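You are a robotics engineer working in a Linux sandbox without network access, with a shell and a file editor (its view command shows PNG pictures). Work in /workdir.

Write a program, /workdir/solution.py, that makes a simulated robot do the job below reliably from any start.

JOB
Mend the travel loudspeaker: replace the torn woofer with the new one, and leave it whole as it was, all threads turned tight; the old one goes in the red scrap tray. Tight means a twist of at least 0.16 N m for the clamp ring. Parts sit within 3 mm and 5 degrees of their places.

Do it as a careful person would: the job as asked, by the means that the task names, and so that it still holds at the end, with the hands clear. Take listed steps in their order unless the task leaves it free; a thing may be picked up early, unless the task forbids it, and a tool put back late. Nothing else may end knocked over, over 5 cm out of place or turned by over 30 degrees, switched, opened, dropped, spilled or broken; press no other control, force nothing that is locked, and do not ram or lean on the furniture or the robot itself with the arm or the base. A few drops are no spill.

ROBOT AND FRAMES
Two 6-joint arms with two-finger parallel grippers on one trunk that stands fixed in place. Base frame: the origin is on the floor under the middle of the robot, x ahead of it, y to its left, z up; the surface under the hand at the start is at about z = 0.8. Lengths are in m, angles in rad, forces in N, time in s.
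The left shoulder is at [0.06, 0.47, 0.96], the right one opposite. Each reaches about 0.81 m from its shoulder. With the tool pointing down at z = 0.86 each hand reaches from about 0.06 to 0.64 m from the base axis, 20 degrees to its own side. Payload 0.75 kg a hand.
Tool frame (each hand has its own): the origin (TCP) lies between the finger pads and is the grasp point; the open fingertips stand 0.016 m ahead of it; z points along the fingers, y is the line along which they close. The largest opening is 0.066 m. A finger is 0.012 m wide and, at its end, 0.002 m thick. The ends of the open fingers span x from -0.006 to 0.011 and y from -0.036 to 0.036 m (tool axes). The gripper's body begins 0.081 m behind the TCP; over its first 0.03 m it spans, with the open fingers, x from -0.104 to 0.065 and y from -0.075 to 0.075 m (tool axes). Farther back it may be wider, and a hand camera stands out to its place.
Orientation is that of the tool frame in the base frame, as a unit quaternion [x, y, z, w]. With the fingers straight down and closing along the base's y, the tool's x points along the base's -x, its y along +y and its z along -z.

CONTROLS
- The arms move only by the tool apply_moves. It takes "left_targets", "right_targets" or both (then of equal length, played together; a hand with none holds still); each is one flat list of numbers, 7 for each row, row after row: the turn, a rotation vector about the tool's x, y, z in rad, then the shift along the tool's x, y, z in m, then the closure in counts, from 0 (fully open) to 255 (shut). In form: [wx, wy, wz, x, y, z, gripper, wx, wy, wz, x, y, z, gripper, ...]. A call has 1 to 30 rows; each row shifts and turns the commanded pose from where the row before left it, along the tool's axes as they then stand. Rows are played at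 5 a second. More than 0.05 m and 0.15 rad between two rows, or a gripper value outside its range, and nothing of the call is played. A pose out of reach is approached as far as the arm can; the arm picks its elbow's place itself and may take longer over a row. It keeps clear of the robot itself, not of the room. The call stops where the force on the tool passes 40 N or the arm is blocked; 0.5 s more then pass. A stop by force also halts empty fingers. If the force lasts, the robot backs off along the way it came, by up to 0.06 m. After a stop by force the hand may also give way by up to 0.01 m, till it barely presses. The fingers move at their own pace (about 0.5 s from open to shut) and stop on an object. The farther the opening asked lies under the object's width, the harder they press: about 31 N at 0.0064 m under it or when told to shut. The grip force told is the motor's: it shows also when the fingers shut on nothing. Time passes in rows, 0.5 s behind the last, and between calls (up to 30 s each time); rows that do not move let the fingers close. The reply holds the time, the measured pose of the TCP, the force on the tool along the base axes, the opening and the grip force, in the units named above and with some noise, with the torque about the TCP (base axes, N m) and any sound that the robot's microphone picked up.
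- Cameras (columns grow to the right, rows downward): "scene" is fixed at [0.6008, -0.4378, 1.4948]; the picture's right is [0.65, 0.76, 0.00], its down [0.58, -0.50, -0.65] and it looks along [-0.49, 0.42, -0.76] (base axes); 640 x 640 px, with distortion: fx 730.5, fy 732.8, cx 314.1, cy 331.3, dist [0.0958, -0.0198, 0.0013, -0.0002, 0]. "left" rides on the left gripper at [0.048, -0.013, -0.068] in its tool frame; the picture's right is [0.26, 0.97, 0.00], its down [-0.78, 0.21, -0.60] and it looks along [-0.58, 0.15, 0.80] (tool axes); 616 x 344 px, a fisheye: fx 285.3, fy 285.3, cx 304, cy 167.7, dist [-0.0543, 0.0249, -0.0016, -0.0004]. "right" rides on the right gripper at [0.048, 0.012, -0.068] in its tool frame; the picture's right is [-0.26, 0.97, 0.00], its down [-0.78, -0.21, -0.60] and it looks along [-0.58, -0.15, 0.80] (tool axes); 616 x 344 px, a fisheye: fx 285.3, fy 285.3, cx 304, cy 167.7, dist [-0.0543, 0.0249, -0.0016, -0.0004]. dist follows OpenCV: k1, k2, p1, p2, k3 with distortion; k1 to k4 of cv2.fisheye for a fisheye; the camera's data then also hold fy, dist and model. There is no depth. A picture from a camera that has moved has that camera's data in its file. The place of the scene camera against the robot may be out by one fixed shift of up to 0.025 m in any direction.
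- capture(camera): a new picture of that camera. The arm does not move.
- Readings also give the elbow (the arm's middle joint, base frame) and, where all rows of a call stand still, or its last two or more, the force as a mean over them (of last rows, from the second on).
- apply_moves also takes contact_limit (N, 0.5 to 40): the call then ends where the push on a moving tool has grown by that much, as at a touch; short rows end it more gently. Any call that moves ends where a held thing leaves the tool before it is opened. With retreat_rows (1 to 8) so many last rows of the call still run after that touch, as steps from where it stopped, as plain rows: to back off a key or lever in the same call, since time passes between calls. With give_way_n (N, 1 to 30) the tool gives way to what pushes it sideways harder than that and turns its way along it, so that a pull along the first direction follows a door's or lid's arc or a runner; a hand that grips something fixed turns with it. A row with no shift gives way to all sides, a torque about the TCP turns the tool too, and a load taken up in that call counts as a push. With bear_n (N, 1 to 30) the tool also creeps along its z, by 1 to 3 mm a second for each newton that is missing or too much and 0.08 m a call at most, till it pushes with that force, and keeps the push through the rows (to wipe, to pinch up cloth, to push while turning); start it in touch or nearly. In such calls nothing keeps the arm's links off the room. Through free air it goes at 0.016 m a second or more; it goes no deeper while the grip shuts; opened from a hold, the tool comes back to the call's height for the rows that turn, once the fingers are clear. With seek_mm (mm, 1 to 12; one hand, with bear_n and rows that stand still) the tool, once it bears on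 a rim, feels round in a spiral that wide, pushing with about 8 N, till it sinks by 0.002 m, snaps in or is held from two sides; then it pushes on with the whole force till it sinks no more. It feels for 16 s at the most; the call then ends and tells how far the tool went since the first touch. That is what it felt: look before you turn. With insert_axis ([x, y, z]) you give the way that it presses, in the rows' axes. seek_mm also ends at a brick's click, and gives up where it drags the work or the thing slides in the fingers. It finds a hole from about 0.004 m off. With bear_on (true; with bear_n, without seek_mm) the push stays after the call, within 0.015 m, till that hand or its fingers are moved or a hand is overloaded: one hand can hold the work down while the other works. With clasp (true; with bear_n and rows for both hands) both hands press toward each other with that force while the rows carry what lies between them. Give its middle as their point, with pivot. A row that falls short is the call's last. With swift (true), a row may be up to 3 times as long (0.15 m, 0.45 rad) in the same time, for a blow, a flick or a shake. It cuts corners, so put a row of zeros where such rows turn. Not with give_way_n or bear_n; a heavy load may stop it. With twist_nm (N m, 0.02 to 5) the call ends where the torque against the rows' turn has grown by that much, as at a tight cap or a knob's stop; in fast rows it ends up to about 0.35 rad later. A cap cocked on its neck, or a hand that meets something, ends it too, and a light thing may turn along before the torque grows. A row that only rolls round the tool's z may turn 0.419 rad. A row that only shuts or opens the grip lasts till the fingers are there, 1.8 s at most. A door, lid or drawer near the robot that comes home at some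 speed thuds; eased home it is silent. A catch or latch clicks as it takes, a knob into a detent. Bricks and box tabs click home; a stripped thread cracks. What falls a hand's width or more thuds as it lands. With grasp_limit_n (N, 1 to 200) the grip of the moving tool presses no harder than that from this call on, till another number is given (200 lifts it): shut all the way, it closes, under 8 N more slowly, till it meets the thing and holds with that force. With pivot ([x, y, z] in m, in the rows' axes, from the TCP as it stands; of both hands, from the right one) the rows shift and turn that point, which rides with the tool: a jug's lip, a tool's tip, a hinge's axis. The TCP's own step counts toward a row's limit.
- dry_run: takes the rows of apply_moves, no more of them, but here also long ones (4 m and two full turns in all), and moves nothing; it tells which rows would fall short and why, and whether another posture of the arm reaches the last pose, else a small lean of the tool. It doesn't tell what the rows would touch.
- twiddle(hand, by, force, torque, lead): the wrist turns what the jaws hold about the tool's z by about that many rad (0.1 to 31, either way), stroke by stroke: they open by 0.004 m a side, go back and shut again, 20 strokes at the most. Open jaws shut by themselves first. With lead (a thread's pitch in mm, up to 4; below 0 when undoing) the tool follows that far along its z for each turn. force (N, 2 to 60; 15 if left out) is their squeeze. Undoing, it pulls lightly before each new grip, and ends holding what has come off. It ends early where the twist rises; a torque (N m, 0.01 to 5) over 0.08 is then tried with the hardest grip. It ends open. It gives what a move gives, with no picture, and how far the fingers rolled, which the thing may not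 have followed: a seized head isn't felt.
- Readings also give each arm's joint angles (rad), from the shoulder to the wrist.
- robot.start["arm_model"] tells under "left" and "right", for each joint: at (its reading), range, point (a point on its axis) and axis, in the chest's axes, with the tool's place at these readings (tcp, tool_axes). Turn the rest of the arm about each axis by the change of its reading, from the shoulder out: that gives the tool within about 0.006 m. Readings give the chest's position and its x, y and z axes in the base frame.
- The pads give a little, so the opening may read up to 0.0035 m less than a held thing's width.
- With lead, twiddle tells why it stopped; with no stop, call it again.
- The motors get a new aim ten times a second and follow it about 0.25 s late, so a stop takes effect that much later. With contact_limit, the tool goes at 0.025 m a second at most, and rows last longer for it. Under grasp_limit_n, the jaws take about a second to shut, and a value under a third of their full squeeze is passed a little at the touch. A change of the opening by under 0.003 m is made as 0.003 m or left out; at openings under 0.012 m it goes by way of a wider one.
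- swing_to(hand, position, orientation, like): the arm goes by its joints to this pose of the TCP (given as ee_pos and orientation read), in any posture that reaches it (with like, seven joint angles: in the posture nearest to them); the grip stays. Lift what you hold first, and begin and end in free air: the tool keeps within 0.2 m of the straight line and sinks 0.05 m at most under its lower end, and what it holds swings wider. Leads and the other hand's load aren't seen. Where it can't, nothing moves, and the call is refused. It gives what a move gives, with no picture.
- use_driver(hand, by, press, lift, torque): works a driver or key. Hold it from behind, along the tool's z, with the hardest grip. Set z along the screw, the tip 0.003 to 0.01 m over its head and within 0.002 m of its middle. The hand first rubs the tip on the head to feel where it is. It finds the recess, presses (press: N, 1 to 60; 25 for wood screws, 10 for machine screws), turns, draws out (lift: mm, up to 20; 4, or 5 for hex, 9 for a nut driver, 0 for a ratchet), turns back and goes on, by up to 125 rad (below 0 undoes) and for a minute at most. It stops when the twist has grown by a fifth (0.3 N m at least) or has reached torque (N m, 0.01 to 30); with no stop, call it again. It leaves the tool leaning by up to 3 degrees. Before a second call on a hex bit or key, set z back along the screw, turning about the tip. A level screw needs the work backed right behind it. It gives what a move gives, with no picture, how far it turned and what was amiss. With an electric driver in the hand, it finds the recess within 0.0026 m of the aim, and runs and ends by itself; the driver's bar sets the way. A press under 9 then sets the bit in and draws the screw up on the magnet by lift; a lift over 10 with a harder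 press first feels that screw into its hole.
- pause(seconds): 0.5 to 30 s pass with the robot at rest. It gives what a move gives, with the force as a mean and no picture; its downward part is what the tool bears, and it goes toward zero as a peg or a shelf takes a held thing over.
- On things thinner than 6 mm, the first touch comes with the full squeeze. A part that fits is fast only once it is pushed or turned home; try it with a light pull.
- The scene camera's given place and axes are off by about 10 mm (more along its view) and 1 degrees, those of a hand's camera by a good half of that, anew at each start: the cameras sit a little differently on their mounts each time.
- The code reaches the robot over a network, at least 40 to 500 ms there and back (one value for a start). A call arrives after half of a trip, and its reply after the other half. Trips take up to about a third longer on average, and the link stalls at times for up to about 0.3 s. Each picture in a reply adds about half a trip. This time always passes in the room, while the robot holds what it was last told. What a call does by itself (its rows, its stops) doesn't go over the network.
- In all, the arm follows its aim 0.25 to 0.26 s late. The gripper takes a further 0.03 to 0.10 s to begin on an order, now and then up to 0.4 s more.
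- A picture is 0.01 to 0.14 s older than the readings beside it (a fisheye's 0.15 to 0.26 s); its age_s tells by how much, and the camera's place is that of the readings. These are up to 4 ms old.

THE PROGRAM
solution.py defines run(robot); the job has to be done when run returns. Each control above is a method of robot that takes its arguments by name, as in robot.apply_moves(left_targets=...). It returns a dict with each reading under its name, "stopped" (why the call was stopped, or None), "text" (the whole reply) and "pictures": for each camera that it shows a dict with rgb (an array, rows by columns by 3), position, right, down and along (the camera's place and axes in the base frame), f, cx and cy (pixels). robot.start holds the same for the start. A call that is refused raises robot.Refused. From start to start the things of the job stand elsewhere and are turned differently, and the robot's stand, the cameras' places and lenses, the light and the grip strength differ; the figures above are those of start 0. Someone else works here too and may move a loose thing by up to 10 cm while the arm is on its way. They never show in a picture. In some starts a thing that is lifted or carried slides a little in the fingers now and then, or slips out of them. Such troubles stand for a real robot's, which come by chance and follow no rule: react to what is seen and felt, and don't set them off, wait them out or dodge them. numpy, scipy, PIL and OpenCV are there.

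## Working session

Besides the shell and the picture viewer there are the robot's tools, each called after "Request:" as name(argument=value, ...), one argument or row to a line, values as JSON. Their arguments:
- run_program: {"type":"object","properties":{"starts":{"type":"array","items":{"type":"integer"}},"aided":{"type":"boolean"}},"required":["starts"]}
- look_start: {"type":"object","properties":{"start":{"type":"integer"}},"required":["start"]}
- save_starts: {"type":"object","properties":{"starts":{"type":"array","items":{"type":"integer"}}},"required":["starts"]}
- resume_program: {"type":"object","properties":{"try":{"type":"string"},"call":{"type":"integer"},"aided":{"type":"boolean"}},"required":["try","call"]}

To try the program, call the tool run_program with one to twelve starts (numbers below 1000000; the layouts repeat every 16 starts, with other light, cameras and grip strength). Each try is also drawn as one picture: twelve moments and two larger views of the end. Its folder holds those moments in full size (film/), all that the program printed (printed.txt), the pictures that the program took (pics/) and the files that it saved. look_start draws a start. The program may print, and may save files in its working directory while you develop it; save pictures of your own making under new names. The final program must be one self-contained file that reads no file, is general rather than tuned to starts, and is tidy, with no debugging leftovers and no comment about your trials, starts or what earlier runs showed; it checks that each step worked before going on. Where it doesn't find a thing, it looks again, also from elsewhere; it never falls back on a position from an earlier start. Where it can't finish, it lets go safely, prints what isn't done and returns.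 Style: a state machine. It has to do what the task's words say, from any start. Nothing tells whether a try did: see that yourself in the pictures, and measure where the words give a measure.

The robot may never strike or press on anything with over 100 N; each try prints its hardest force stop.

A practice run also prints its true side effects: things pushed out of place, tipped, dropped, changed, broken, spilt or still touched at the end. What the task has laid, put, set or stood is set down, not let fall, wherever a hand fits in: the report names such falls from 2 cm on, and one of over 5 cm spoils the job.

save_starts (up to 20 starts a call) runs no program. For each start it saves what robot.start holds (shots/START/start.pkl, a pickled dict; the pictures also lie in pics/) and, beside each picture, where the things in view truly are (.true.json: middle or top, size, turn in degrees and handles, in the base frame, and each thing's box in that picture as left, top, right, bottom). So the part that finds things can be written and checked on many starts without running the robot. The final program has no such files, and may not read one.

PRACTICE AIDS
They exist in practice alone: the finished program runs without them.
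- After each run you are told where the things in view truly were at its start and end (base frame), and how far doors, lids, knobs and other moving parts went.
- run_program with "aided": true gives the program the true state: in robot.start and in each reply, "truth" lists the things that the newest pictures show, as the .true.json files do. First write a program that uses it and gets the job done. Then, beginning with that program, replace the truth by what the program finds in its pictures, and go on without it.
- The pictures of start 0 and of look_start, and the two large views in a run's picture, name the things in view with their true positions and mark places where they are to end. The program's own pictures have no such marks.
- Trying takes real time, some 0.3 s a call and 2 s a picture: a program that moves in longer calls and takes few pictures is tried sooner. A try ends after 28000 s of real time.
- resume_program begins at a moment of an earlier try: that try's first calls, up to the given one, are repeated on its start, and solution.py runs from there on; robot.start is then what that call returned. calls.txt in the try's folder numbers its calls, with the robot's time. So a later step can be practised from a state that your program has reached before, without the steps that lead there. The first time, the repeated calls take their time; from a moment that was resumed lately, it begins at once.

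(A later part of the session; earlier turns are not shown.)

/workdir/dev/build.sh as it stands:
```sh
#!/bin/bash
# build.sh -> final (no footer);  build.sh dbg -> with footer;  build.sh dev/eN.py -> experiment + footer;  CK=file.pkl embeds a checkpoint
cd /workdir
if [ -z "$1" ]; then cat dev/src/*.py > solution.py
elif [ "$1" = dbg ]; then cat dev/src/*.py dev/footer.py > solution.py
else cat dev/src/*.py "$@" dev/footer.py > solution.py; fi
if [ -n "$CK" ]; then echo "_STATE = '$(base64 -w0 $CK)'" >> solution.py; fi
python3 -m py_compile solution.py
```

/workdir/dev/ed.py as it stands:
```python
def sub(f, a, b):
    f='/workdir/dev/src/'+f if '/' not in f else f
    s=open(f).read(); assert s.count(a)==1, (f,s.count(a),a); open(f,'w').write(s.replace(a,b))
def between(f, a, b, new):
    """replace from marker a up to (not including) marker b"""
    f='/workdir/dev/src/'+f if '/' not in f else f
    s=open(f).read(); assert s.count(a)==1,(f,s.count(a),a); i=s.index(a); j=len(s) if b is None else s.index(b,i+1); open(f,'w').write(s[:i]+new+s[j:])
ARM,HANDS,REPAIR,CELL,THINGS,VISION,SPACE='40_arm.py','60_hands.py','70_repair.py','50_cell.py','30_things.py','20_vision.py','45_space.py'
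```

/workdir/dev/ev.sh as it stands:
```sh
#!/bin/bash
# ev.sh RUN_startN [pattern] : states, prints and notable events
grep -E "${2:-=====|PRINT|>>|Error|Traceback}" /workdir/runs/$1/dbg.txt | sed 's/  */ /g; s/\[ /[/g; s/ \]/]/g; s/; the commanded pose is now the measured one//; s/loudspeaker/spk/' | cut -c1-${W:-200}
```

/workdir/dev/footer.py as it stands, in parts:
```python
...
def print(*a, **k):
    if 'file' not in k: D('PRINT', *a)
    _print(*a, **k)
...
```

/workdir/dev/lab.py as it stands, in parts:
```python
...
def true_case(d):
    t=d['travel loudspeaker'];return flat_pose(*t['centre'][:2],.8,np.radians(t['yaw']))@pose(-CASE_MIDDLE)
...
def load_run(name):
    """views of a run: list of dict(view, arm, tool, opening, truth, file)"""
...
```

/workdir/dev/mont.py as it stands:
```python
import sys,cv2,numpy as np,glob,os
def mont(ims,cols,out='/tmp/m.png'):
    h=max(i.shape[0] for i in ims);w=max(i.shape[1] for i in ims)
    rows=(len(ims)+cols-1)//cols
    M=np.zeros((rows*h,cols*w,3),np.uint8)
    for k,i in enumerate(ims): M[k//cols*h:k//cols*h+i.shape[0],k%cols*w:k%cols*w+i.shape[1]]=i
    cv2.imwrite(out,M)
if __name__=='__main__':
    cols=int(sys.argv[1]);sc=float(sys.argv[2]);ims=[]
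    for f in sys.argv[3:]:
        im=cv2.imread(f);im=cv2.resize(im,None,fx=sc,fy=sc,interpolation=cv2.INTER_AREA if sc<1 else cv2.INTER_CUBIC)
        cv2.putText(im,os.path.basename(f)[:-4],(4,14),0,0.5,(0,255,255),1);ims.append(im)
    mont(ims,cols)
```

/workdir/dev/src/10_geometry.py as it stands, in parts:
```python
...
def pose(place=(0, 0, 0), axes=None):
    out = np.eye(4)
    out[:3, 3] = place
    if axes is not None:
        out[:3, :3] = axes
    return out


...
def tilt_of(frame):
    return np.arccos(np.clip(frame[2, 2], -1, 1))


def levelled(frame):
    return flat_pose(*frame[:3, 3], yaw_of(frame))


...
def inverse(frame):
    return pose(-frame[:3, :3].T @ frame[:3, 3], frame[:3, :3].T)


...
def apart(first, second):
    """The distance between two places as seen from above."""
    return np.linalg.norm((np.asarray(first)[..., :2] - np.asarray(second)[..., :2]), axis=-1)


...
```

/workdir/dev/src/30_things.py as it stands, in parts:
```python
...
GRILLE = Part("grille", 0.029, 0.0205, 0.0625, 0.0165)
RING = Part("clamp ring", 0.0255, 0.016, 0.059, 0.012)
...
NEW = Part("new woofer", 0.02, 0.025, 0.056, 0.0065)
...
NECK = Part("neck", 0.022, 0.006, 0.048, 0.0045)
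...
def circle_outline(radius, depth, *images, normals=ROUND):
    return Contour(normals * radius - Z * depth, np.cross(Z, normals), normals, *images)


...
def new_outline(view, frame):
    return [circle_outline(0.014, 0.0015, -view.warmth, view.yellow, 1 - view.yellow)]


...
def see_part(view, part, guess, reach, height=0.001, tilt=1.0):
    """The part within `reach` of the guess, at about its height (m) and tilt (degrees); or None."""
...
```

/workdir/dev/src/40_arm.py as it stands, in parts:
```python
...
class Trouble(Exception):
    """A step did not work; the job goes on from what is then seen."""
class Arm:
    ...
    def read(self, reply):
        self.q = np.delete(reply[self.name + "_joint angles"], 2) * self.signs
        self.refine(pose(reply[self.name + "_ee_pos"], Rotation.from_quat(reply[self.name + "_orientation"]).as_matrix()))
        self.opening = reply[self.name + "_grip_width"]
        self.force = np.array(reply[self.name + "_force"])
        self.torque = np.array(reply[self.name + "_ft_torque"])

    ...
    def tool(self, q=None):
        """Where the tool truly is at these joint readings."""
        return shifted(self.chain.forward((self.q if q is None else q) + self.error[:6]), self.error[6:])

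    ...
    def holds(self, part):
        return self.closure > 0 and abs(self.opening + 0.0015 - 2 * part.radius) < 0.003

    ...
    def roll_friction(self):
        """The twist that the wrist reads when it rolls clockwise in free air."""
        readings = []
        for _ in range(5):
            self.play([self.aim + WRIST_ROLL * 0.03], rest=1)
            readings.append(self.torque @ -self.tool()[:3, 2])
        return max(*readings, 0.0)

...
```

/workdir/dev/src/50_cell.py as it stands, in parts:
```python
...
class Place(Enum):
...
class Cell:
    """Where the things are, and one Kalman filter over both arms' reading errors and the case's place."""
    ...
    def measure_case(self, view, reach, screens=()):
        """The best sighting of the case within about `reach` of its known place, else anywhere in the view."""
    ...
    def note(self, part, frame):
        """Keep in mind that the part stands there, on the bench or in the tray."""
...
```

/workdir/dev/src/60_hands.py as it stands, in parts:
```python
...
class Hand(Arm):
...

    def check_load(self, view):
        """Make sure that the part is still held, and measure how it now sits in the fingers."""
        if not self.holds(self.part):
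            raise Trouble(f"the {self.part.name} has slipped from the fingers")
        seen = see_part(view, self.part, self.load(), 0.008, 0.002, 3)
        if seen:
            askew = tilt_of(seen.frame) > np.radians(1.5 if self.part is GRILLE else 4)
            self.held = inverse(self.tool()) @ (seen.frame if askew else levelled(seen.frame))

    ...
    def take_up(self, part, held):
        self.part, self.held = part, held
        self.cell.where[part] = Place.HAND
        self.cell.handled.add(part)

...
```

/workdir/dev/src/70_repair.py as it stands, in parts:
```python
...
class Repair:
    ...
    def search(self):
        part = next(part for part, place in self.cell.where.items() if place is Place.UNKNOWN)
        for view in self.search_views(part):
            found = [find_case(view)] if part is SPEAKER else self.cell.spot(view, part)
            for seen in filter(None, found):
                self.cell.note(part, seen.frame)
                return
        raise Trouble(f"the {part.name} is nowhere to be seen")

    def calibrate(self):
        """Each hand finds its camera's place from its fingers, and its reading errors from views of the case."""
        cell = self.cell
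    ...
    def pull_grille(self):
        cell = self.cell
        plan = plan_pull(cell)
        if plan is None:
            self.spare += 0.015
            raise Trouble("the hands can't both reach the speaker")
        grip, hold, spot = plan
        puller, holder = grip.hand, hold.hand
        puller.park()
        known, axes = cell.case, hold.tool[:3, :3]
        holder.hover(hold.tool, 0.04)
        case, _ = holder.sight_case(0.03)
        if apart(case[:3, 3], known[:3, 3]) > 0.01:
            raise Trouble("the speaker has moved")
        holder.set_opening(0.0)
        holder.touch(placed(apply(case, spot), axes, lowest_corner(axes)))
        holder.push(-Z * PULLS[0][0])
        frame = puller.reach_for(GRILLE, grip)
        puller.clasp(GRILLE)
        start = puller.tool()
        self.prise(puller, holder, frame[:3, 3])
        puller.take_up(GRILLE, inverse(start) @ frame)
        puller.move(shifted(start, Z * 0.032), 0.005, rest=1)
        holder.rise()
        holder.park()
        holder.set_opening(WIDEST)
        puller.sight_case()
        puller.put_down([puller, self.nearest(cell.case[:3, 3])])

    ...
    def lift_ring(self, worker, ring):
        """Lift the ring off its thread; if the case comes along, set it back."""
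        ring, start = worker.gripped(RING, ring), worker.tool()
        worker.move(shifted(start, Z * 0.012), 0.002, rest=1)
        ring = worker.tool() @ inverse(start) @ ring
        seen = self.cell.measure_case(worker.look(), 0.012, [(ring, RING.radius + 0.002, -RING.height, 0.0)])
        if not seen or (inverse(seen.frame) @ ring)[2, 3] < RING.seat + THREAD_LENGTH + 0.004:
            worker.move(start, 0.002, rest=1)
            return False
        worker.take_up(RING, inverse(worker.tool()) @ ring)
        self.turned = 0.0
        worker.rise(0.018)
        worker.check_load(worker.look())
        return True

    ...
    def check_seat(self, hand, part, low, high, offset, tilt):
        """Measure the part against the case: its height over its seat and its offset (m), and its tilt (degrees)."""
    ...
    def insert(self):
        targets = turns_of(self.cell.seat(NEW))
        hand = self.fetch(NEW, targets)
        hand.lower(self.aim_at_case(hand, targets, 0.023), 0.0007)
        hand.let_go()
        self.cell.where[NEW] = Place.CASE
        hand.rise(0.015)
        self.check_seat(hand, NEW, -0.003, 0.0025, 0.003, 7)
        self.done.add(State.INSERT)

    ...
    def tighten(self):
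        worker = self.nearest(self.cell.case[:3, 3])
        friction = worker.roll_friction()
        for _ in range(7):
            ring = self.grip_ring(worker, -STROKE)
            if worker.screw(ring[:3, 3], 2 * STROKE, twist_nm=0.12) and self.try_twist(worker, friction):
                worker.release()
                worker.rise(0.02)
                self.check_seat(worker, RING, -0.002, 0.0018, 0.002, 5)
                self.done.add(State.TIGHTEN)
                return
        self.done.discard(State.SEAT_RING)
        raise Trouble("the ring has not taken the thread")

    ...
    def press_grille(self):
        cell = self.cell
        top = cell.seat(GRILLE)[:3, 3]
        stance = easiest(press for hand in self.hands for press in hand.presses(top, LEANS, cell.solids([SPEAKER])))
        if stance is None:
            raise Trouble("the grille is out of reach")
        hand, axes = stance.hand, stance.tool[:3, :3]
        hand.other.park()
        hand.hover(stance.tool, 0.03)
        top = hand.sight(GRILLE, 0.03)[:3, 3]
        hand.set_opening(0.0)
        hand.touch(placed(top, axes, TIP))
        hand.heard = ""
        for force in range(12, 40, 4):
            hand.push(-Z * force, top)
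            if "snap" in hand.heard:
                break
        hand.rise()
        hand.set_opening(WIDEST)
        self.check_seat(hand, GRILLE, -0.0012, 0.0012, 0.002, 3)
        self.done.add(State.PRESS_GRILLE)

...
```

View /tmp/m.png

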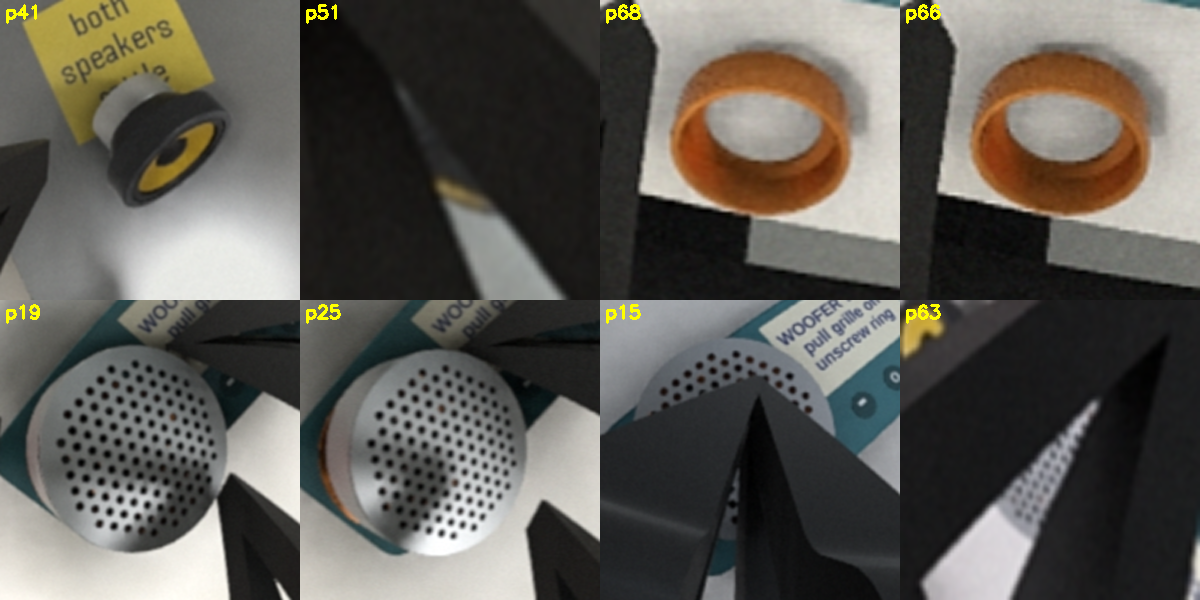

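```bash
cd /workdir; cat > /tmp/t7.py <<'E'
exec(open('/workdir/dev/lab.py').read())
class C: 
    def untouched(s,p): return False
for run in ('050_start3','050_start4','050_start5','049_start1','049_start2'):
  print(run)
  for w in load_run(run):
    v=w['view']; T=w['truth']; c=C(); c.case=true_case(T); o=''
    if apart(w['tool'][:3,3],c.case[:3,3])>.03 or w['opening']<.06 or w['tool'][2,3]>.92: continue
    if apart(T['new woofer']['centre'],c.case[:3,3])>.01: continue
    s=Cell.measure_case(c,v,.012); 
    if not s: continue
    case=levelled(s.frame@pose(Z*NECK.seat))@pose(-Z*NECK.seat)
    for part,n in ((NEW,'new woofer'),(RING,'clamp ring'),(GRILLE,'round grille')):
        if apart(T[n]['centre'],c.case[:3,3])>.01 or (part is not GRILLE and apart(T['round grille']['centre'],c.case[:3,3])<.01): continue
        seat=case@pose(Z*part.seat); r=see_part(v,part,seat,.01,.003,5)
        tz=T[n]['centre'][2]+part.height/2-.8-part.seat
        if r: m=inverse(seat)@r.frame; o+=f" {n[:3]} s{r.share:.2f} off{np.hypot(*m[:2,3])*1e3:.1f} dz{m[2,3]*1e3:.1f}({tz*1e3:.1f}) t{np.degrees(tilt_of(m)):.1f}"
        else: o+=f' {n[:3]} NONE'
    print(' ',w['pic'],s.support,o)
E
python3 /tmp/t7.py
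```

```text
050_start3
  35 106  new s1.00 off0.9 dz2.6(-0.5) t0.8
  36 158  new s1.00 off0.4 dz2.0(-0.5) t1.0
  37 153  new s1.00 off0.4 dz1.6(-0.5) t0.7
  41 151  new s1.00 off0.4 dz1.6(-0.5) t0.3
  47 150  new s1.00 off0.9 dz2.2(-0.5) t2.9 cla s0.66 off0.5 dz1.7(5.0) t4.8
  48 75  new s0.90 off0.2 dz2.5(-0.5) t3.0 cla s0.98 off0.3 dz4.4(5.0) t0.8
  50 74  new s1.00 off0.3 dz2.1(-0.5) t2.4 cla s0.99 off0.5 dz3.3(3.0) t0.6
  52 77  new s0.88 off1.3 dz2.2(-0.5) t2.4 cla s0.91 off0.6 dz2.2(2.0) t0.8
  54 74  new s1.00 off1.3 dz1.8(-0.5) t1.9 cla s0.97 off0.5 dz0.5(1.0) t0.9
  56 128  new s1.00 off1.3 dz1.9(-0.5) t1.6 cla s0.95 off0.3 dz-0.1(-0.0) t0.9
  58 119  new s1.00 off1.4 dz1.8(-0.5) t1.7 cla s0.92 off0.4 dz-0.1(-0.0) t0.9
  64 130  rou s1.00 off0.3 dz1.3(1.7) t0.1
  65 164  rou s1.00 off0.3 dz1.4(1.7) t0.4
  66 165  rou s1.00 off0.1 dz0.1(-0.3) t0.2
050_start4
  38 146  new s1.00 off1.0 dz1.6(-0.5) t0.6
  44 63  new s1.00 off1.0 dz1.6(-0.5) t1.2 cla s0.67 off0.2 dz2.6(5.0) t2.6
  45 161  new s0.82 off1.0 dz1.8(-0.5) t3.4 cla s0.68 off0.7 dz2.3(5.0) t1.5
  47 158  new s0.83 off1.0 dz1.4(-0.5) t2.0 cla s0.92 off0.4 dz3.2(3.0) t0.5
  49 156  new s0.99 off1.1 dz1.8(-0.5) t2.8 cla s0.93 off0.5 dz2.1(2.0) t0.5
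  51 156  new s1.00 off1.2 dz1.7(-0.5) t1.6 cla s0.97 off0.5 dz0.8(1.0) t0.5
  53 96  new s1.00 off0.4 dz1.6(-0.5) t0.2 cla s0.93 off0.4 dz0.4(-0.0) t0.0
  55 58  new s1.00 off0.2 dz1.5(-0.5) t0.1 cla s0.93 off0.6 dz0.5(-0.0) t0.3
  62 168  rou s1.00 off0.4 dz1.5(1.7) t0.2
  63 88  rou s1.00 off0.5 dz1.5(1.7) t0.2
  64 82  rou s1.00 off0.2 dz0.2(-0.3) t0.2
  65 88  rou s1.00 off0.2 dz0.3(-0.3) t0.2
  66 87  rou s1.00 off0.2 dz0.2(-0.3) t0.3
  67 66  rou s1.00 off0.3 dz0.3(-0.3) t0.5
050_start5
  40 150  new s1.00 off0.2 dz0.8(-0.5) t0.3
  46 154  new s1.00 off0.8 dz1.4(-0.5) t0.7 cla s0.71 off0.2 dz3.0(5.0) t2.2
  47 51  new s0.99 off0.6 dz2.2(-0.5) t2.9 cla s1.00 off0.3 dz4.2(5.0) t0.8
  49 53  new s1.00 off0.7 dz2.0(-0.5) t1.4 cla s0.98 off0.5 dz3.5(3.0) t0.4
  51 50  new s1.00 off0.7 dz1.7(-0.5) t0.5 cla s0.98 off0.4 dz2.0(2.0) t0.1
  53 53  new s1.00 off0.7 dz1.6(-0.5) t0.1 cla s0.97 off0.4 dz0.8(1.0) t0.1
  55 145  new s1.00 off0.5 dz1.3(-0.5) t0.2 cla s0.94 off0.2 dz0.1(-0.0) t0.5
  57 130  new s1.00 off0.6 dz1.2(-0.5) t0.1 cla s0.88 off0.2 dz-0.0(-0.0) t0.4
  63 164  rou s1.00 off0.4 dz1.4(1.7) t0.2
  64 175  rou s1.00 off0.4 dz1.4(1.7) t0.2
  65 189  rou s1.00 off0.1 dz0.2(-0.3) t0.2
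049_start1
  35 165  new s1.00 off0.3 dz0.8(-0.5) t0.6
  41 170  new s1.00 off0.3 dz0.9(-0.5) t0.5 cla s0.67 off0.1 dz2.7(5.0) t3.3
  42 117  new s0.76 off0.8 dz1.0(-0.5) t1.1 cla s0.86 off0.2 dz3.4(5.0) t0.6
  44 99  new s0.81 off1.1 dz1.4(-0.5) t1.7 cla s0.88 off0.2 dz2.7(3.0) t0.4
  46 103  new s1.00 off1.0 dz1.3(-0.5) t1.9 cla s0.87 off0.5 dz1.9(2.0) t0.4
  48 98  new s1.00 off1.0 dz1.1(-0.5) t0.9 cla s0.91 off0.4 dz0.6(1.0) t0.2
  50 182  new s1.00 off0.3 dz0.7(-0.5) t0.2 cla s0.93 off0.3 dz0.0(-0.0) t0.2
  52 124  new s1.00 off0.2 dz0.6(-0.5) t0.3 cla s0.88 off0.3 dz0.0(-0.0) t0.2
  58 161  rou s1.00 off0.2 dz1.5(1.7) t0.2
  59 176  rou s1.00 off0.1 dz1.5(1.7) t0.3
  60 165  rou s1.00 off0.0 dz0.3(-0.3) t0.4
049_start2
  35 62  new s1.00 off0.6 dz0.9(-0.5) t0.3
  41 185  new s1.00 off0.4 dz1.0(-0.5) t1.3 cla s0.93 off0.2 dz3.5(5.0) t0.6
  42 112  new s0.85 off0.9 dz1.3(-0.5) t2.7 cla s0.89 off0.2 dz3.6(5.0) t1.1
  44 99  new s0.89 off0.8 dz0.9(-0.5) t2.1 cla s0.86 off0.2 dz2.5(3.0) t1.0
  46 94  new s1.00 off1.0 dz1.2(-0.5) t2.1 cla s0.93 off0.5 dz1.7(2.0) t1.1
  48 93  new s1.00 off1.0 dz1.0(-0.5) t1.0 cla s0.94 off0.4 dz0.5(1.0) t0.6
  50 168  new s1.00 off0.3 dz0.4(-0.5) t0.6 cla s0.93 off0.3 dz-0.1(-0.0) t0.4
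  52 188  new s1.00 off0.2 dz0.7(-0.5) t0.3 cla s0.94 off0.3 dz0.1(-0.0) t0.2
  58 147  rou s1.01 off0.3 dz1.2(1.7) t0.3
  59 178  rou s1.00 off0.2 dz1.3(1.7) t0.4
  60 171  rou s1.00 off0.1 dz0.1(-0.3) t0.4
```

```bash
cd /workdir; W=60 dev/ev.sh 050_start5 "=====" | tail -4; python3 dev/calls.py 050_start5 322 372 | grep -E "look" | cut -c1-150;  W=260 dev/ev.sh 050_start5 "settle|learn" | tail -9 | cut -c1-150
```

```text
[328 p57 t610] ===== FIT_GRILLE spk [327 -9 824] y-65 t0 | g
[357 p63 t653] ===== PRESS_GRILLE spk [327 -8 824] y-65 t0 |
[370 p65 t672] ===== CHECK spk [327 -8 824] y-65 t0 | grille
[373 p66 t681] ===== END spk [327 -8 824] y-65 t0 | grille [
328 look l louds [327 -9 824] y-65 t0 | grill [397 61 810] y1 t0 | ring [314 19 851] y-85 t0 | new [314 20 843] y1 t0
330 look l torn [293 186 816] y-57 t0
332 look l 
339 look l grill [396 65 836] y0 t1
341 look l grill [315 22 886] y-65 t0
344 look l grill [315 19 876] y-65 t0
357 look l louds [327 -8 824] y-65 t0 | grill [314 20 854] y-75 t0 | ring [314 20 851] y-86 t0
359 look l 
370 look l grill [314 20 852] y-75 t0
372 look l 
[341 p61 t632] learn left 96 0.85 miss [0.1 0.1 -0.1 -0.1 -0.1 -0.1] rest [0. 0. -0.1 -0.1 -0.1 -0.] case [318.7 20.7] -65.3 err [-1.5 0.3 -0.4 4. -1.
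[343 p61 t636] settle left 2 [0.6 -1. -0.6 -0.2 -0. -0.1]
[344 p62 t636] learn left 104 0.81 miss [-0.1 0.1 -0.2 -0. 0. -0.1] rest [-0. 0. -0.1 -0. 0. -0.] case [318.7 20.8] -65.3 err [-1.5 0.3 -0.4 4. -1.1 2
[347 p62 t640] settle left 3 [-1.1 0.4 -1.7 0.5 0.3 0.]
[351 p62 t645] settle left 4 [-0.6 0.3 -1.8 0.5 -0.1 -0.4]
[357 p63 t653] learn left 164 0.86 miss [-0.3 0.2 0.2 -0. 0. -0.3] rest [-0.1 0.1 0.1 -0. 0. -0.2] case [318.7 20.8] -65.4 err [-1.5 0.3 -0.4 4. -1.1 
[359 p64 t656] learn left 175 0.89 miss [0.3 0.7 -0.1 -0. -0.1 -0.2] rest [0.1 0.2 -0.1 -0.1 -0. -0.2] case [318.7 20.9] -65.4 err [-1.5 0.3 -0.4 4. -
[363 p64 t662] settle left 3 [0.2 0.1 1.1 0. 0.3 0.1]
[370 p65 t672] learn left 189 0.96 miss [-0.3 -0.1 -0.1 -0.1 0. -0.2] rest [-0.1 -0. -0. -0.1 0. -0.1] case [318.7 21.] -65.4 err [-1.5 0.3 -0.4 4. -1
```

```bash
cd /workdir; python3 dev/calls.py 050_start5 347 357 left | cut -c1-150
```

```text
347 apply l n2 t640 p[316. 24.1 883.8] q5 -0.28 F[-3 5 -2] Tz0.00 w56.4
348 swing l n0 t640 p[316.5 24.3 884.9] q5 -0.28 F[-3 4 -1] Tz0.00 w56.4
349 apply l n6 t642 p[317.2 21.4 875.4] q5 -0.28 F[ 0 -1 7] Tz0.02 w56.3
350 apply l n2 t644 p[317.5 22.7 867.2] q5 -0.28 F[ 3 -5 1] Tz0.00 w56.2
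351 apply l n2 t645 p[316.4 24. 868.6] q5 -0.28 F[ 1 -1 -1] Tz0.00 w56.2
352 apply l n6 t647 p[317. 23.1 862.2] q5 -0.28 F[ 0 -1 10] Tz0.02 w56.1
353 apply l n2 t648 p[316.8 23.3 862.3] q5 -0.28 F[-2 3 4] Tz-0.01 w56.1
354 apply l n1 t649 p[316.9 23.3 862.4] q5 -0.28 F[-1 3 0] Tz0.01 w60.1 {'grasp_limit_n': 200}
355 apply l n1 t650 p[316.9 23.2 862.4] q5 -0.28 F[-2 4 0] Tz0.03 w66.0 {'grasp_limit_n': 200}
356 apply l n9 t653 p[315.4 24.5 888.2] q5 -0.28 F[-1 0 -2] Tz0.00 w66.0
357 look l louds [327 -8 824] y-65 t0 | grill [314 20 854] y-75 t0 | ring [314 20 851] y-86 t0 | torn [293 186 816] y-57 t0 | new [314 20 843] y1 t0
```

```bash
cd /workdir; python3 - <<'E'
exec(open('/workdir/dev/ed.py').read())
sub(THINGS,"circle_outline(0.014, 0.0015,","circle_outline(0.01425, 0.0015,")
sub(REPAIR,"self.check_seat(hand, NEW, -0.003, 0.0025, 0.003, 7)","self.check_seat(hand, NEW, -0.004, 0.004, 0.003, 7)")
sub(REPAIR,"self.check_seat(hand, GRILLE, -0.0012, 0.0012, 0.002, 3)","self.check_seat(hand, GRILLE, -0.0015, 0.001 if \"snap\" in hand.heard else 0.0006, 0.002, 3)")
sub(REPAIR,'''                self.cell.note(part, seen.frame)
                return
''','''                self.cell.note(part, seen.frame)
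                return
            if part.seat and see_part(view, part, self.cell.seat(part), 0.02, 0.004, 8):
                self.cell.where[part] = Place.CASE
                return
''')
sub(REPAIR,'''        worker.take_up(RING, inverse(worker.tool()) @ ring)
        self.turned = 0.0
''','''        worker.take_up(RING, inverse(worker.tool()) @ ring)
''')
sub(REPAIR,'''        friction = worker.roll_friction()
''','''        friction, self.turned = worker.roll_friction(), 0.0
''')
sub(REPAIR,'''        puller.take_up(GRILLE, inverse(start) @ frame)
''','''        puller.take_up(GRILLE, inverse(start) @ frame)
        puller.check_grip()
''')
sub(HANDS,'''    def check_load(self, view):
        """Make sure that the part is still held, and measure how it now sits in the fingers."""
        if not self.holds(self.part):
            raise Trouble(f"the {self.part.name} has slipped from the fingers")
''','''    def check_grip(self):
        if not self.holds(self.part):
            raise Trouble(f"the {self.part.name} has slipped from the fingers")

    def check_load(self, view):
        """Make sure that the part is still held, and measure how it now sits in the fingers."""
        self.check_grip()
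''')
E
dev/build.sh dbg
```

```text
(no output)
```

Request:
run_program(
  starts=[6,7,8,9,10,11],
  aided=true,
)

```text
start 6: the program ran to its end; ended at 542 s after 315 calls; force stops 0; side effects: none; picture: runs/051_start6/film.png
truly, at the start (base frame, m): travel loudspeaker middle [0.36, -0.162, 0.824], turned -75.0 degrees; new woofer middle [0.262, -0.066, 0.812], turned 167.0 degrees; clamp ring middle [0.352, -0.132, 0.851], turned -75.0 degrees; round grille middle [0.352, -0.132, 0.852], turned -75.0 degrees; torn woofer middle [0.352, -0.132, 0.843], turned -75.0 degrees; red scrap tray top [0.326, 0.034, 0.804], turned 96.0 degrees; scrap tray middle [0.326, 0.034, 0.812], turned 96.0 degrees; screw tray middle [0.55, -0.355, 0.804], turned -90.0 degrees; battery link middle [0.574, -0.389, 0.804], turned -82.0 degrees; index card middle [0.54, 0.215, 0.801], turned 0.0 degrees; fault note middle [0.61, 0.07, 0.802], turned -82.0 degrees; bottom cover middle [0.601, -0.05, 0.802], turned -88.0 degrees; right-channel speaker middle [0.652, -0.342, 0.805], turned -90.0 degrees; rubber stamp middle [0.645, 0.185, 0.833], turned -90.0 degrees; port board middle [0.682, -0.492, 0.817], turned -90.0 degrees; five point driver middle [0.775, -0.331, 0.872], turned -90.0 degrees
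truly, at the end (base frame, m): travel loudspeaker middle [0.385, -0.122, 0.824], turned 14.0 degrees; new woofer middle [0.355, -0.129, 0.843], turned 144.0 degrees; clamp ring middle [0.355, -0.13, 0.856], turned 146.0 degrees; round grille middle [0.393, -0.055, 0.81], turned -120.0 degrees; torn woofer middle [0.327, 0.036, 0.816], turned -33.0 degrees; red scrap tray top [0.326, 0.034, 0.804], turned 96.0 degrees; screw tray middle [0.55, -0.355, 0.804], turned -90.0 degrees; battery link middle [0.574, -0.389, 0.804], turned -82.0 degrees; laptop middle [0.613, -0.65, 0.813], turned -90.0 degrees; laptop lid middle [0.611, -0.65, 0.802], turned to -0.0 degrees (shut 0.0, open 125.0); port board middle [0.682, -0.492, 0.817], turned -90.0 degrees; right-channel speaker middle [0.652, -0.342, 0.805], turned -90.0 degrees; index card middle [0.54, 0.215, 0.801], turned 0.0 degrees; left-channel speaker middle [0.634, -0.703, 0.825], turned -59.0 degrees
truly, parts that move: laptop lid turns from 0 (shut) to 125 (open) degrees: -0 at the start, -0 to -0 on the way, -0 at the end
turn the clamp ring tight: the loudspeaker is not where it was
turn the clamp ring tight: the loudspeaker is not where it was
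turn the clamp ring tight: the loudspeaker is not where it was
turn the clamp ring tight: the loudspeaker is not where it was
turn the clamp ring tight: the loudspeaker is not where it was
turn the clamp ring tight: the loudspeaker is not where it was
Not done: turn the clamp ring tight; set the grille on; press the grille home; check the work.

start 7: the program ran to its end; ended at 549 s after 287 calls; force stops 0; side effects: none; picture: runs/051_start7/film.png
truly, at the start (base frame, m): travel loudspeaker middle [0.281, -0.079, 0.824], turned -51.0 degrees; new woofer middle [0.247, -0.197, 0.812], turned 12.0 degrees; clamp ring middle [0.261, -0.055, 0.851], turned -51.0 degrees; round grille middle [0.261, -0.055, 0.852], turned -51.0 degrees; torn woofer middle [0.262, -0.055, 0.843], turned -51.0 degrees; red scrap tray top [0.29, 0.14, 0.804], turned -87.0 degrees; scrap tray middle [0.29, 0.14, 0.812], turned -87.0 degrees; index card middle [0.54, 0.165, 0.801], turned 0.0 degrees; fault note middle [0.61, 0.02, 0.802], turned -82.0 degrees; bottom cover middle [0.601, -0.1, 0.802], turned -88.0 degrees; rubber stamp middle [0.645, 0.135, 0.833], turned -90.0 degrees
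truly, at the end (base frame, m): travel loudspeaker middle [0.28, -0.077, 0.824], turned -45.0 degrees; new woofer middle [0.247, -0.197, 0.812], turned 12.0 degrees; clamp ring middle [0.387, -0.059, 0.808], turned -18.0 degrees; round grille middle [0.329, 0.013, 0.81], turned 1.0 degrees; torn woofer middle [0.279, 0.11, 0.82], turned -149.0 degrees; red scrap tray top [0.293, 0.14, 0.804], turned -86.0 degrees; screw tray middle [0.55, -0.405, 0.804], turned -90.0 degrees; battery link middle [0.574, -0.439, 0.804], turned -82.0 degrees; right-channel speaker middle [0.652, -0.392, 0.805], turned -90.0 degrees; laptop middle [0.613, -0.7, 0.813], turned -90.0 degrees; port board middle [0.682, -0.542, 0.817], turned -90.0 degrees; scrap tray middle [0.293, 0.14, 0.812], turned -86.0 degrees; laptop lid middle [0.611, -0.7, 0.802], turned to -0.0 degrees (shut 0.0, open 125.0); index card middle [0.54, 0.165, 0.801], turned 0.0 degrees
truly, parts that move: laptop lid turns from 0 (shut) to 125 (open) degrees: -0 at the start, -0 to -0 on the way, -0 at the end; glue drying box power key slides from 0 (shut) to 2 (open) mm: -0 at the start, -0 to -0 on the way, -0 at the end
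unscrew the clamp ring: the clamp ring is not where it was
unscrew the clamp ring: the clamp ring is not where it was
put the torn woofer in the scrap tray: the fingers have not closed on the torn woofer
put the torn woofer in the scrap tray: the fingers have not closed on the torn woofer
put the torn woofer in the scrap tray: the left arm was stopped in row 15 (left hand): the held thing left the tool
put the torn woofer in the scrap tray: the torn woofer is not where it was
put the torn woofer in the scrap tray: the torn woofer is not where it was
put the torn woofer in the scrap tray: the torn woofer is not where it was
Not done: put the torn woofer in the scrap tray; put the new woofer in; set the clamp ring on its thread; turn the clamp ring tight; set the grille on; press the grille home; check the work.

start 8: the program ran to its end; ended at 325 s after 170 calls; force stops 0; side effects: none; picture: runs/051_start8/film.png
truly, at the start (base frame, m): travel loudspeaker middle [0.359, -0.045, 0.824], turned -19.0 degrees; new woofer middle [0.354, -0.183, 0.812], turned 61.0 degrees; clamp ring middle [0.33, -0.035, 0.851], turned -19.0 degrees; round grille middle [0.33, -0.035, 0.852], turned -19.0 degrees; torn woofer middle [0.33, -0.035, 0.843], turned -19.0 degrees; red scrap tray top [0.29, 0.19, 0.804], turned -87.0 degrees; scrap tray middle [0.29, 0.19, 0.812], turned -87.0 degrees; index card middle [0.54, 0.215, 0.801], turned 0.0 degrees; fault note middle [0.61, 0.07, 0.802], turned -82.0 degrees; bottom cover middle [0.601, -0.05, 0.802], turned -88.0 degrees
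truly, at the end (base frame, m): travel loudspeaker middle [0.359, -0.045, 0.824], turned -18.0 degrees; new woofer middle [0.354, -0.183, 0.812], turned 61.0 degrees; clamp ring middle [0.289, -0.116, 0.808], turned 45.0 degrees; round grille middle [0.264, 0.014, 0.81], turned -30.0 degrees; torn woofer middle [0.33, -0.036, 0.843], turned -18.0 degrees; red scrap tray top [0.29, 0.19, 0.804], turned -87.0 degrees; screw tray middle [0.55, -0.355, 0.804], turned -90.0 degrees; battery link middle [0.574, -0.389, 0.804], turned -82.0 degrees; scrap tray middle [0.29, 0.19, 0.812], turned -87.0 degrees; laptop middle [0.613, -0.65, 0.813], turned -90.0 degrees; index card middle [0.54, 0.215, 0.801], turned 0.0 degrees; laptop lid middle [0.611, -0.65, 0.802], turned to -0.0 degrees (shut 0.0, open 125.0); right-channel speaker middle [0.652, -0.342, 0.805], turned -90.0 degrees; port board middle [0.682, -0.492, 0.817], turned -90.0 degrees; left-channel speaker middle [0.634, -0.703, 0.825], turned -59.0 degrees
truly, parts that move: laptop lid turns from 0 (shut) to 125 (open) degrees: -0 at the start, -0 to -0 on the way, -0 at the end
put the torn woofer in the scrap tray: the torn woofer stands elsewhere than planned for
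put the torn woofer in the scrap tray: the torn woofer stands elsewhere than planned for
put the torn woofer in the scrap tray: the torn woofer stands elsewhere than planned for
put the torn woofer in the scrap tray: the torn woofer stands elsewhere than planned for
put the torn woofer in the scrap tray: the torn woofer stands elsewhere than planned for
put the torn woofer in the scrap tray: the torn woofer stands elsewhere than planned for
Not done: put the torn woofer in the scrap tray; put the new woofer in; set the clamp ring on its thread; turn the clamp ring tight; set the grille on; press the grille home; check the work.

start 9: the program ran to its end; ended at 424 s after 251 calls; force stops 2, the hardest at 41 N; side effects: none; picture: runs/051_start9/film.png
truly, at the start (base frame, m): travel loudspeaker middle [0.503, 0.066, 0.824], turned -94.0 degrees; new woofer middle [0.41, -0.142, 0.812], turned 23.0 degrees; clamp ring middle [0.505, 0.097, 0.851], turned -94.0 degrees; round grille middle [0.505, 0.097, 0.852], turned -94.0 degrees; torn woofer middle [0.505, 0.097, 0.843], turned -94.0 degrees; red scrap tray top [0.39, 0.19, 0.804], turned -87.0 degrees; scrap tray middle [0.39, 0.19, 0.812], turned -87.0 degrees; index card middle [0.64, 0.215, 0.801], turned 0.0 degrees
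truly, at the end (base frame, m): travel loudspeaker middle [0.491, 0.075, 0.824], turned -95.0 degrees; new woofer middle [0.41, -0.142, 0.812], turned 23.0 degrees; clamp ring middle [0.397, 0.08, 0.808], turned -48.0 degrees; round grille middle [0.51, 0.206, 0.81], turned -119.0 degrees; torn woofer middle [0.494, 0.106, 0.843], turned -95.0 degrees; red scrap tray top [0.39, 0.19, 0.804], turned -87.0 degrees; scrap tray middle [0.39, 0.19, 0.812], turned -87.0 degrees; screw tray middle [0.65, -0.355, 0.804], turned -90.0 degrees; battery link middle [0.674, -0.389, 0.804], turned -82.0 degrees; board screw middle [0.664, -0.328, 0.805], turned -50.0 degrees; board screw middle [0.664, -0.309, 0.805], turned -90.0 degrees; board screw middle [0.68, -0.332, 0.805], turned 30.0 degrees; board screw middle [0.68, -0.313, 0.805], turned -10.0 degrees
truly, parts that move: glue drying box power key slides from 0 (shut) to 2 (open) mm: -0 at the start, -0 to -0 on the way, -0 at the end
slide the speaker within reach: the loudspeaker is not where it was
pull the grille off: the left arm was stopped in row 2 (right hand): the force on the tool passed its limit at 41 N (the readings are from after the stop)
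pull the grille off: the loudspeaker is not where it was
put the torn woofer in the scrap tray: the torn woofer stands elsewhere than planned for
put the torn woofer in the scrap tray: the torn woofer stands elsewhere than planned for
put the torn woofer in the scrap tray: the torn woofer stands elsewhere than planned for
put the torn woofer in the scrap tray: the loudspeaker is not where it was
put the torn woofer in the scrap tray: the torn woofer stands elsewhere than planned for
put the torn woofer in the scrap tray: the torn woofer stands elsewhere than planned for
Not done: put the torn woofer in the scrap tray; put the new woofer in; set the clamp ring on its thread; turn the clamp ring tight; set the grille on; press the grille home; check the work.

start 10: the program ran to its end; ended at 420 s after 226 calls; force stops 1, the hardest at 43 N; side effects: none; picture: runs/051_start10/film.png
truly, at the start (base frame, m): travel loudspeaker middle [0.297, -0.164, 0.824], turned -97.0 degrees; new woofer middle [0.456, -0.228, 0.812], turned 34.0 degrees; clamp ring middle [0.3, -0.133, 0.851], turned -97.0 degrees; round grille middle [0.3, -0.133, 0.852], turned -97.0 degrees; torn woofer middle [0.3, -0.133, 0.843], turned -97.0 degrees; red scrap tray top [0.427, -0.083, 0.804], turned 130.0 degrees; scrap tray middle [0.427, -0.083, 0.812], turned 130.0 degrees; screw tray middle [0.6, -0.505, 0.804], turned -90.0 degrees; battery link middle [0.624, -0.539, 0.804], turned -82.0 degrees; index card middle [0.59, 0.065, 0.801], turned 0.0 degrees; bottom cover middle [0.651, -0.2, 0.802], turned -88.0 degrees; right-channel speaker middle [0.702, -0.492, 0.805], turned -90.0 degrees; fault note middle [0.66, -0.08, 0.802], turned -82.0 degrees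; star driver middle [0.825, -0.445, 0.872], turned -90.0 degrees
truly, at the end (base frame, m): travel loudspeaker middle [0.302, -0.162, 0.824], turned -98.0 degrees; new woofer middle [0.456, -0.228, 0.812], turned 34.0 degrees; clamp ring middle [0.307, -0.131, 0.851], turned -98.0 degrees; round grille middle [0.307, -0.131, 0.852], turned -97.0 degrees; torn woofer middle [0.307, -0.13, 0.843], turned -99.0 degrees; red scrap tray top [0.427, -0.083, 0.804], turned 130.0 degrees; screw tray middle [0.6, -0.505, 0.804], turned -90.0 degrees; right-channel speaker middle [0.702, -0.492, 0.805], turned -90.0 degrees
pull the grille off: the left arm was stopped in row 2 (left hand): the arm was blocked
pull the grille off: the left arm was stopped in row 2 (left hand): the arm was blocked
pull the grille off: the left arm was stopped in row 2 (left hand): the arm was blocked
pull the grille off: the left arm was stopped in row 2 (left hand): the arm was blocked
pull the grille off: the left arm was stopped in row 2 (left hand): the arm was blocked
pull the grille off: the right arm was stopped in row 2 (right hand): the force on the tool passed its limit at 43 N (the readings are from after the stop)
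Not done: pull the grille off; unscrew the clamp ring; put the torn woofer in the scrap tray; put the new woofer in; set the clamp ring on its thread; turn the clamp ring tight; set the grille on; press the grille home; check the work.

start 11: the program ran to its end; ended at 574 s after 359 calls; force stops 0; side effects: none; picture: runs/051_start11/film.png
truly, at the start (base frame, m): travel loudspeaker middle [0.324, 0.084, 0.824], turned -91.0 degrees; new woofer middle [0.441, 0.09, 0.812], turned 146.0 degrees; clamp ring middle [0.324, 0.115, 0.851], turned -91.0 degrees; round grille middle [0.324, 0.115, 0.852], turned -91.0 degrees; torn woofer middle [0.324, 0.115, 0.843], turned -91.0 degrees; red scrap tray top [0.34, 0.24, 0.804], turned -87.0 degrees; scrap tray middle [0.34, 0.24, 0.812], turned -87.0 degrees; bottom cover middle [0.651, 0.0, 0.802], turned -88.0 degrees; index card middle [0.59, 0.265, 0.801], turned 0.0 degrees; screw tray middle [0.6, -0.305, 0.804], turned -90.0 degrees
truly, at the end (base frame, m): travel loudspeaker middle [0.325, 0.086, 0.824], turned -92.0 degrees; new woofer middle [0.326, 0.116, 0.843], turned 145.0 degrees; clamp ring middle [0.326, 0.117, 0.851], turned 49.0 degrees; round grille middle [0.326, 0.117, 0.852], turned -89.0 degrees; torn woofer middle [0.341, 0.24, 0.816], turned -57.0 degrees; red scrap tray top [0.341, 0.239, 0.804], turned -87.0 degrees; scrap tray middle [0.341, 0.239, 0.812], turned -87.0 degrees; screw tray middle [0.6, -0.305, 0.804], turned -90.0 degrees; laptop middle [0.663, -0.6, 0.813], turned -90.0 degrees; battery link middle [0.624, -0.339, 0.804], turned -82.0 degrees; index card middle [0.59, 0.265, 0.801], turned 0.0 degrees; board screw middle [0.614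, -0.278, 0.805], turned -50.0 degrees; board screw middle [0.63, -0.282, 0.805], turned 30.0 degrees; laptop lid middle [0.661, -0.6, 0.802], turned to -0.0 degrees (shut 0.0, open 125.0); board screw middle [0.614, -0.259, 0.805], turned -90.0 degrees; board screw middle [0.63, -0.263, 0.805], turned -10.0 degrees
truly, parts that move: laptop lid turns from 0 (shut) to 125 (open) degrees: -0 at the start, -0 to -0 on the way, -0 at the end; glue drying box power key slides from 0 (shut) to 2 (open) mm: -0 at the start, -0 to -0 on the way, -0 at the end
put the torn woofer in the scrap tray: the scrap tray is not where it was
The loudspeaker is mended.
```

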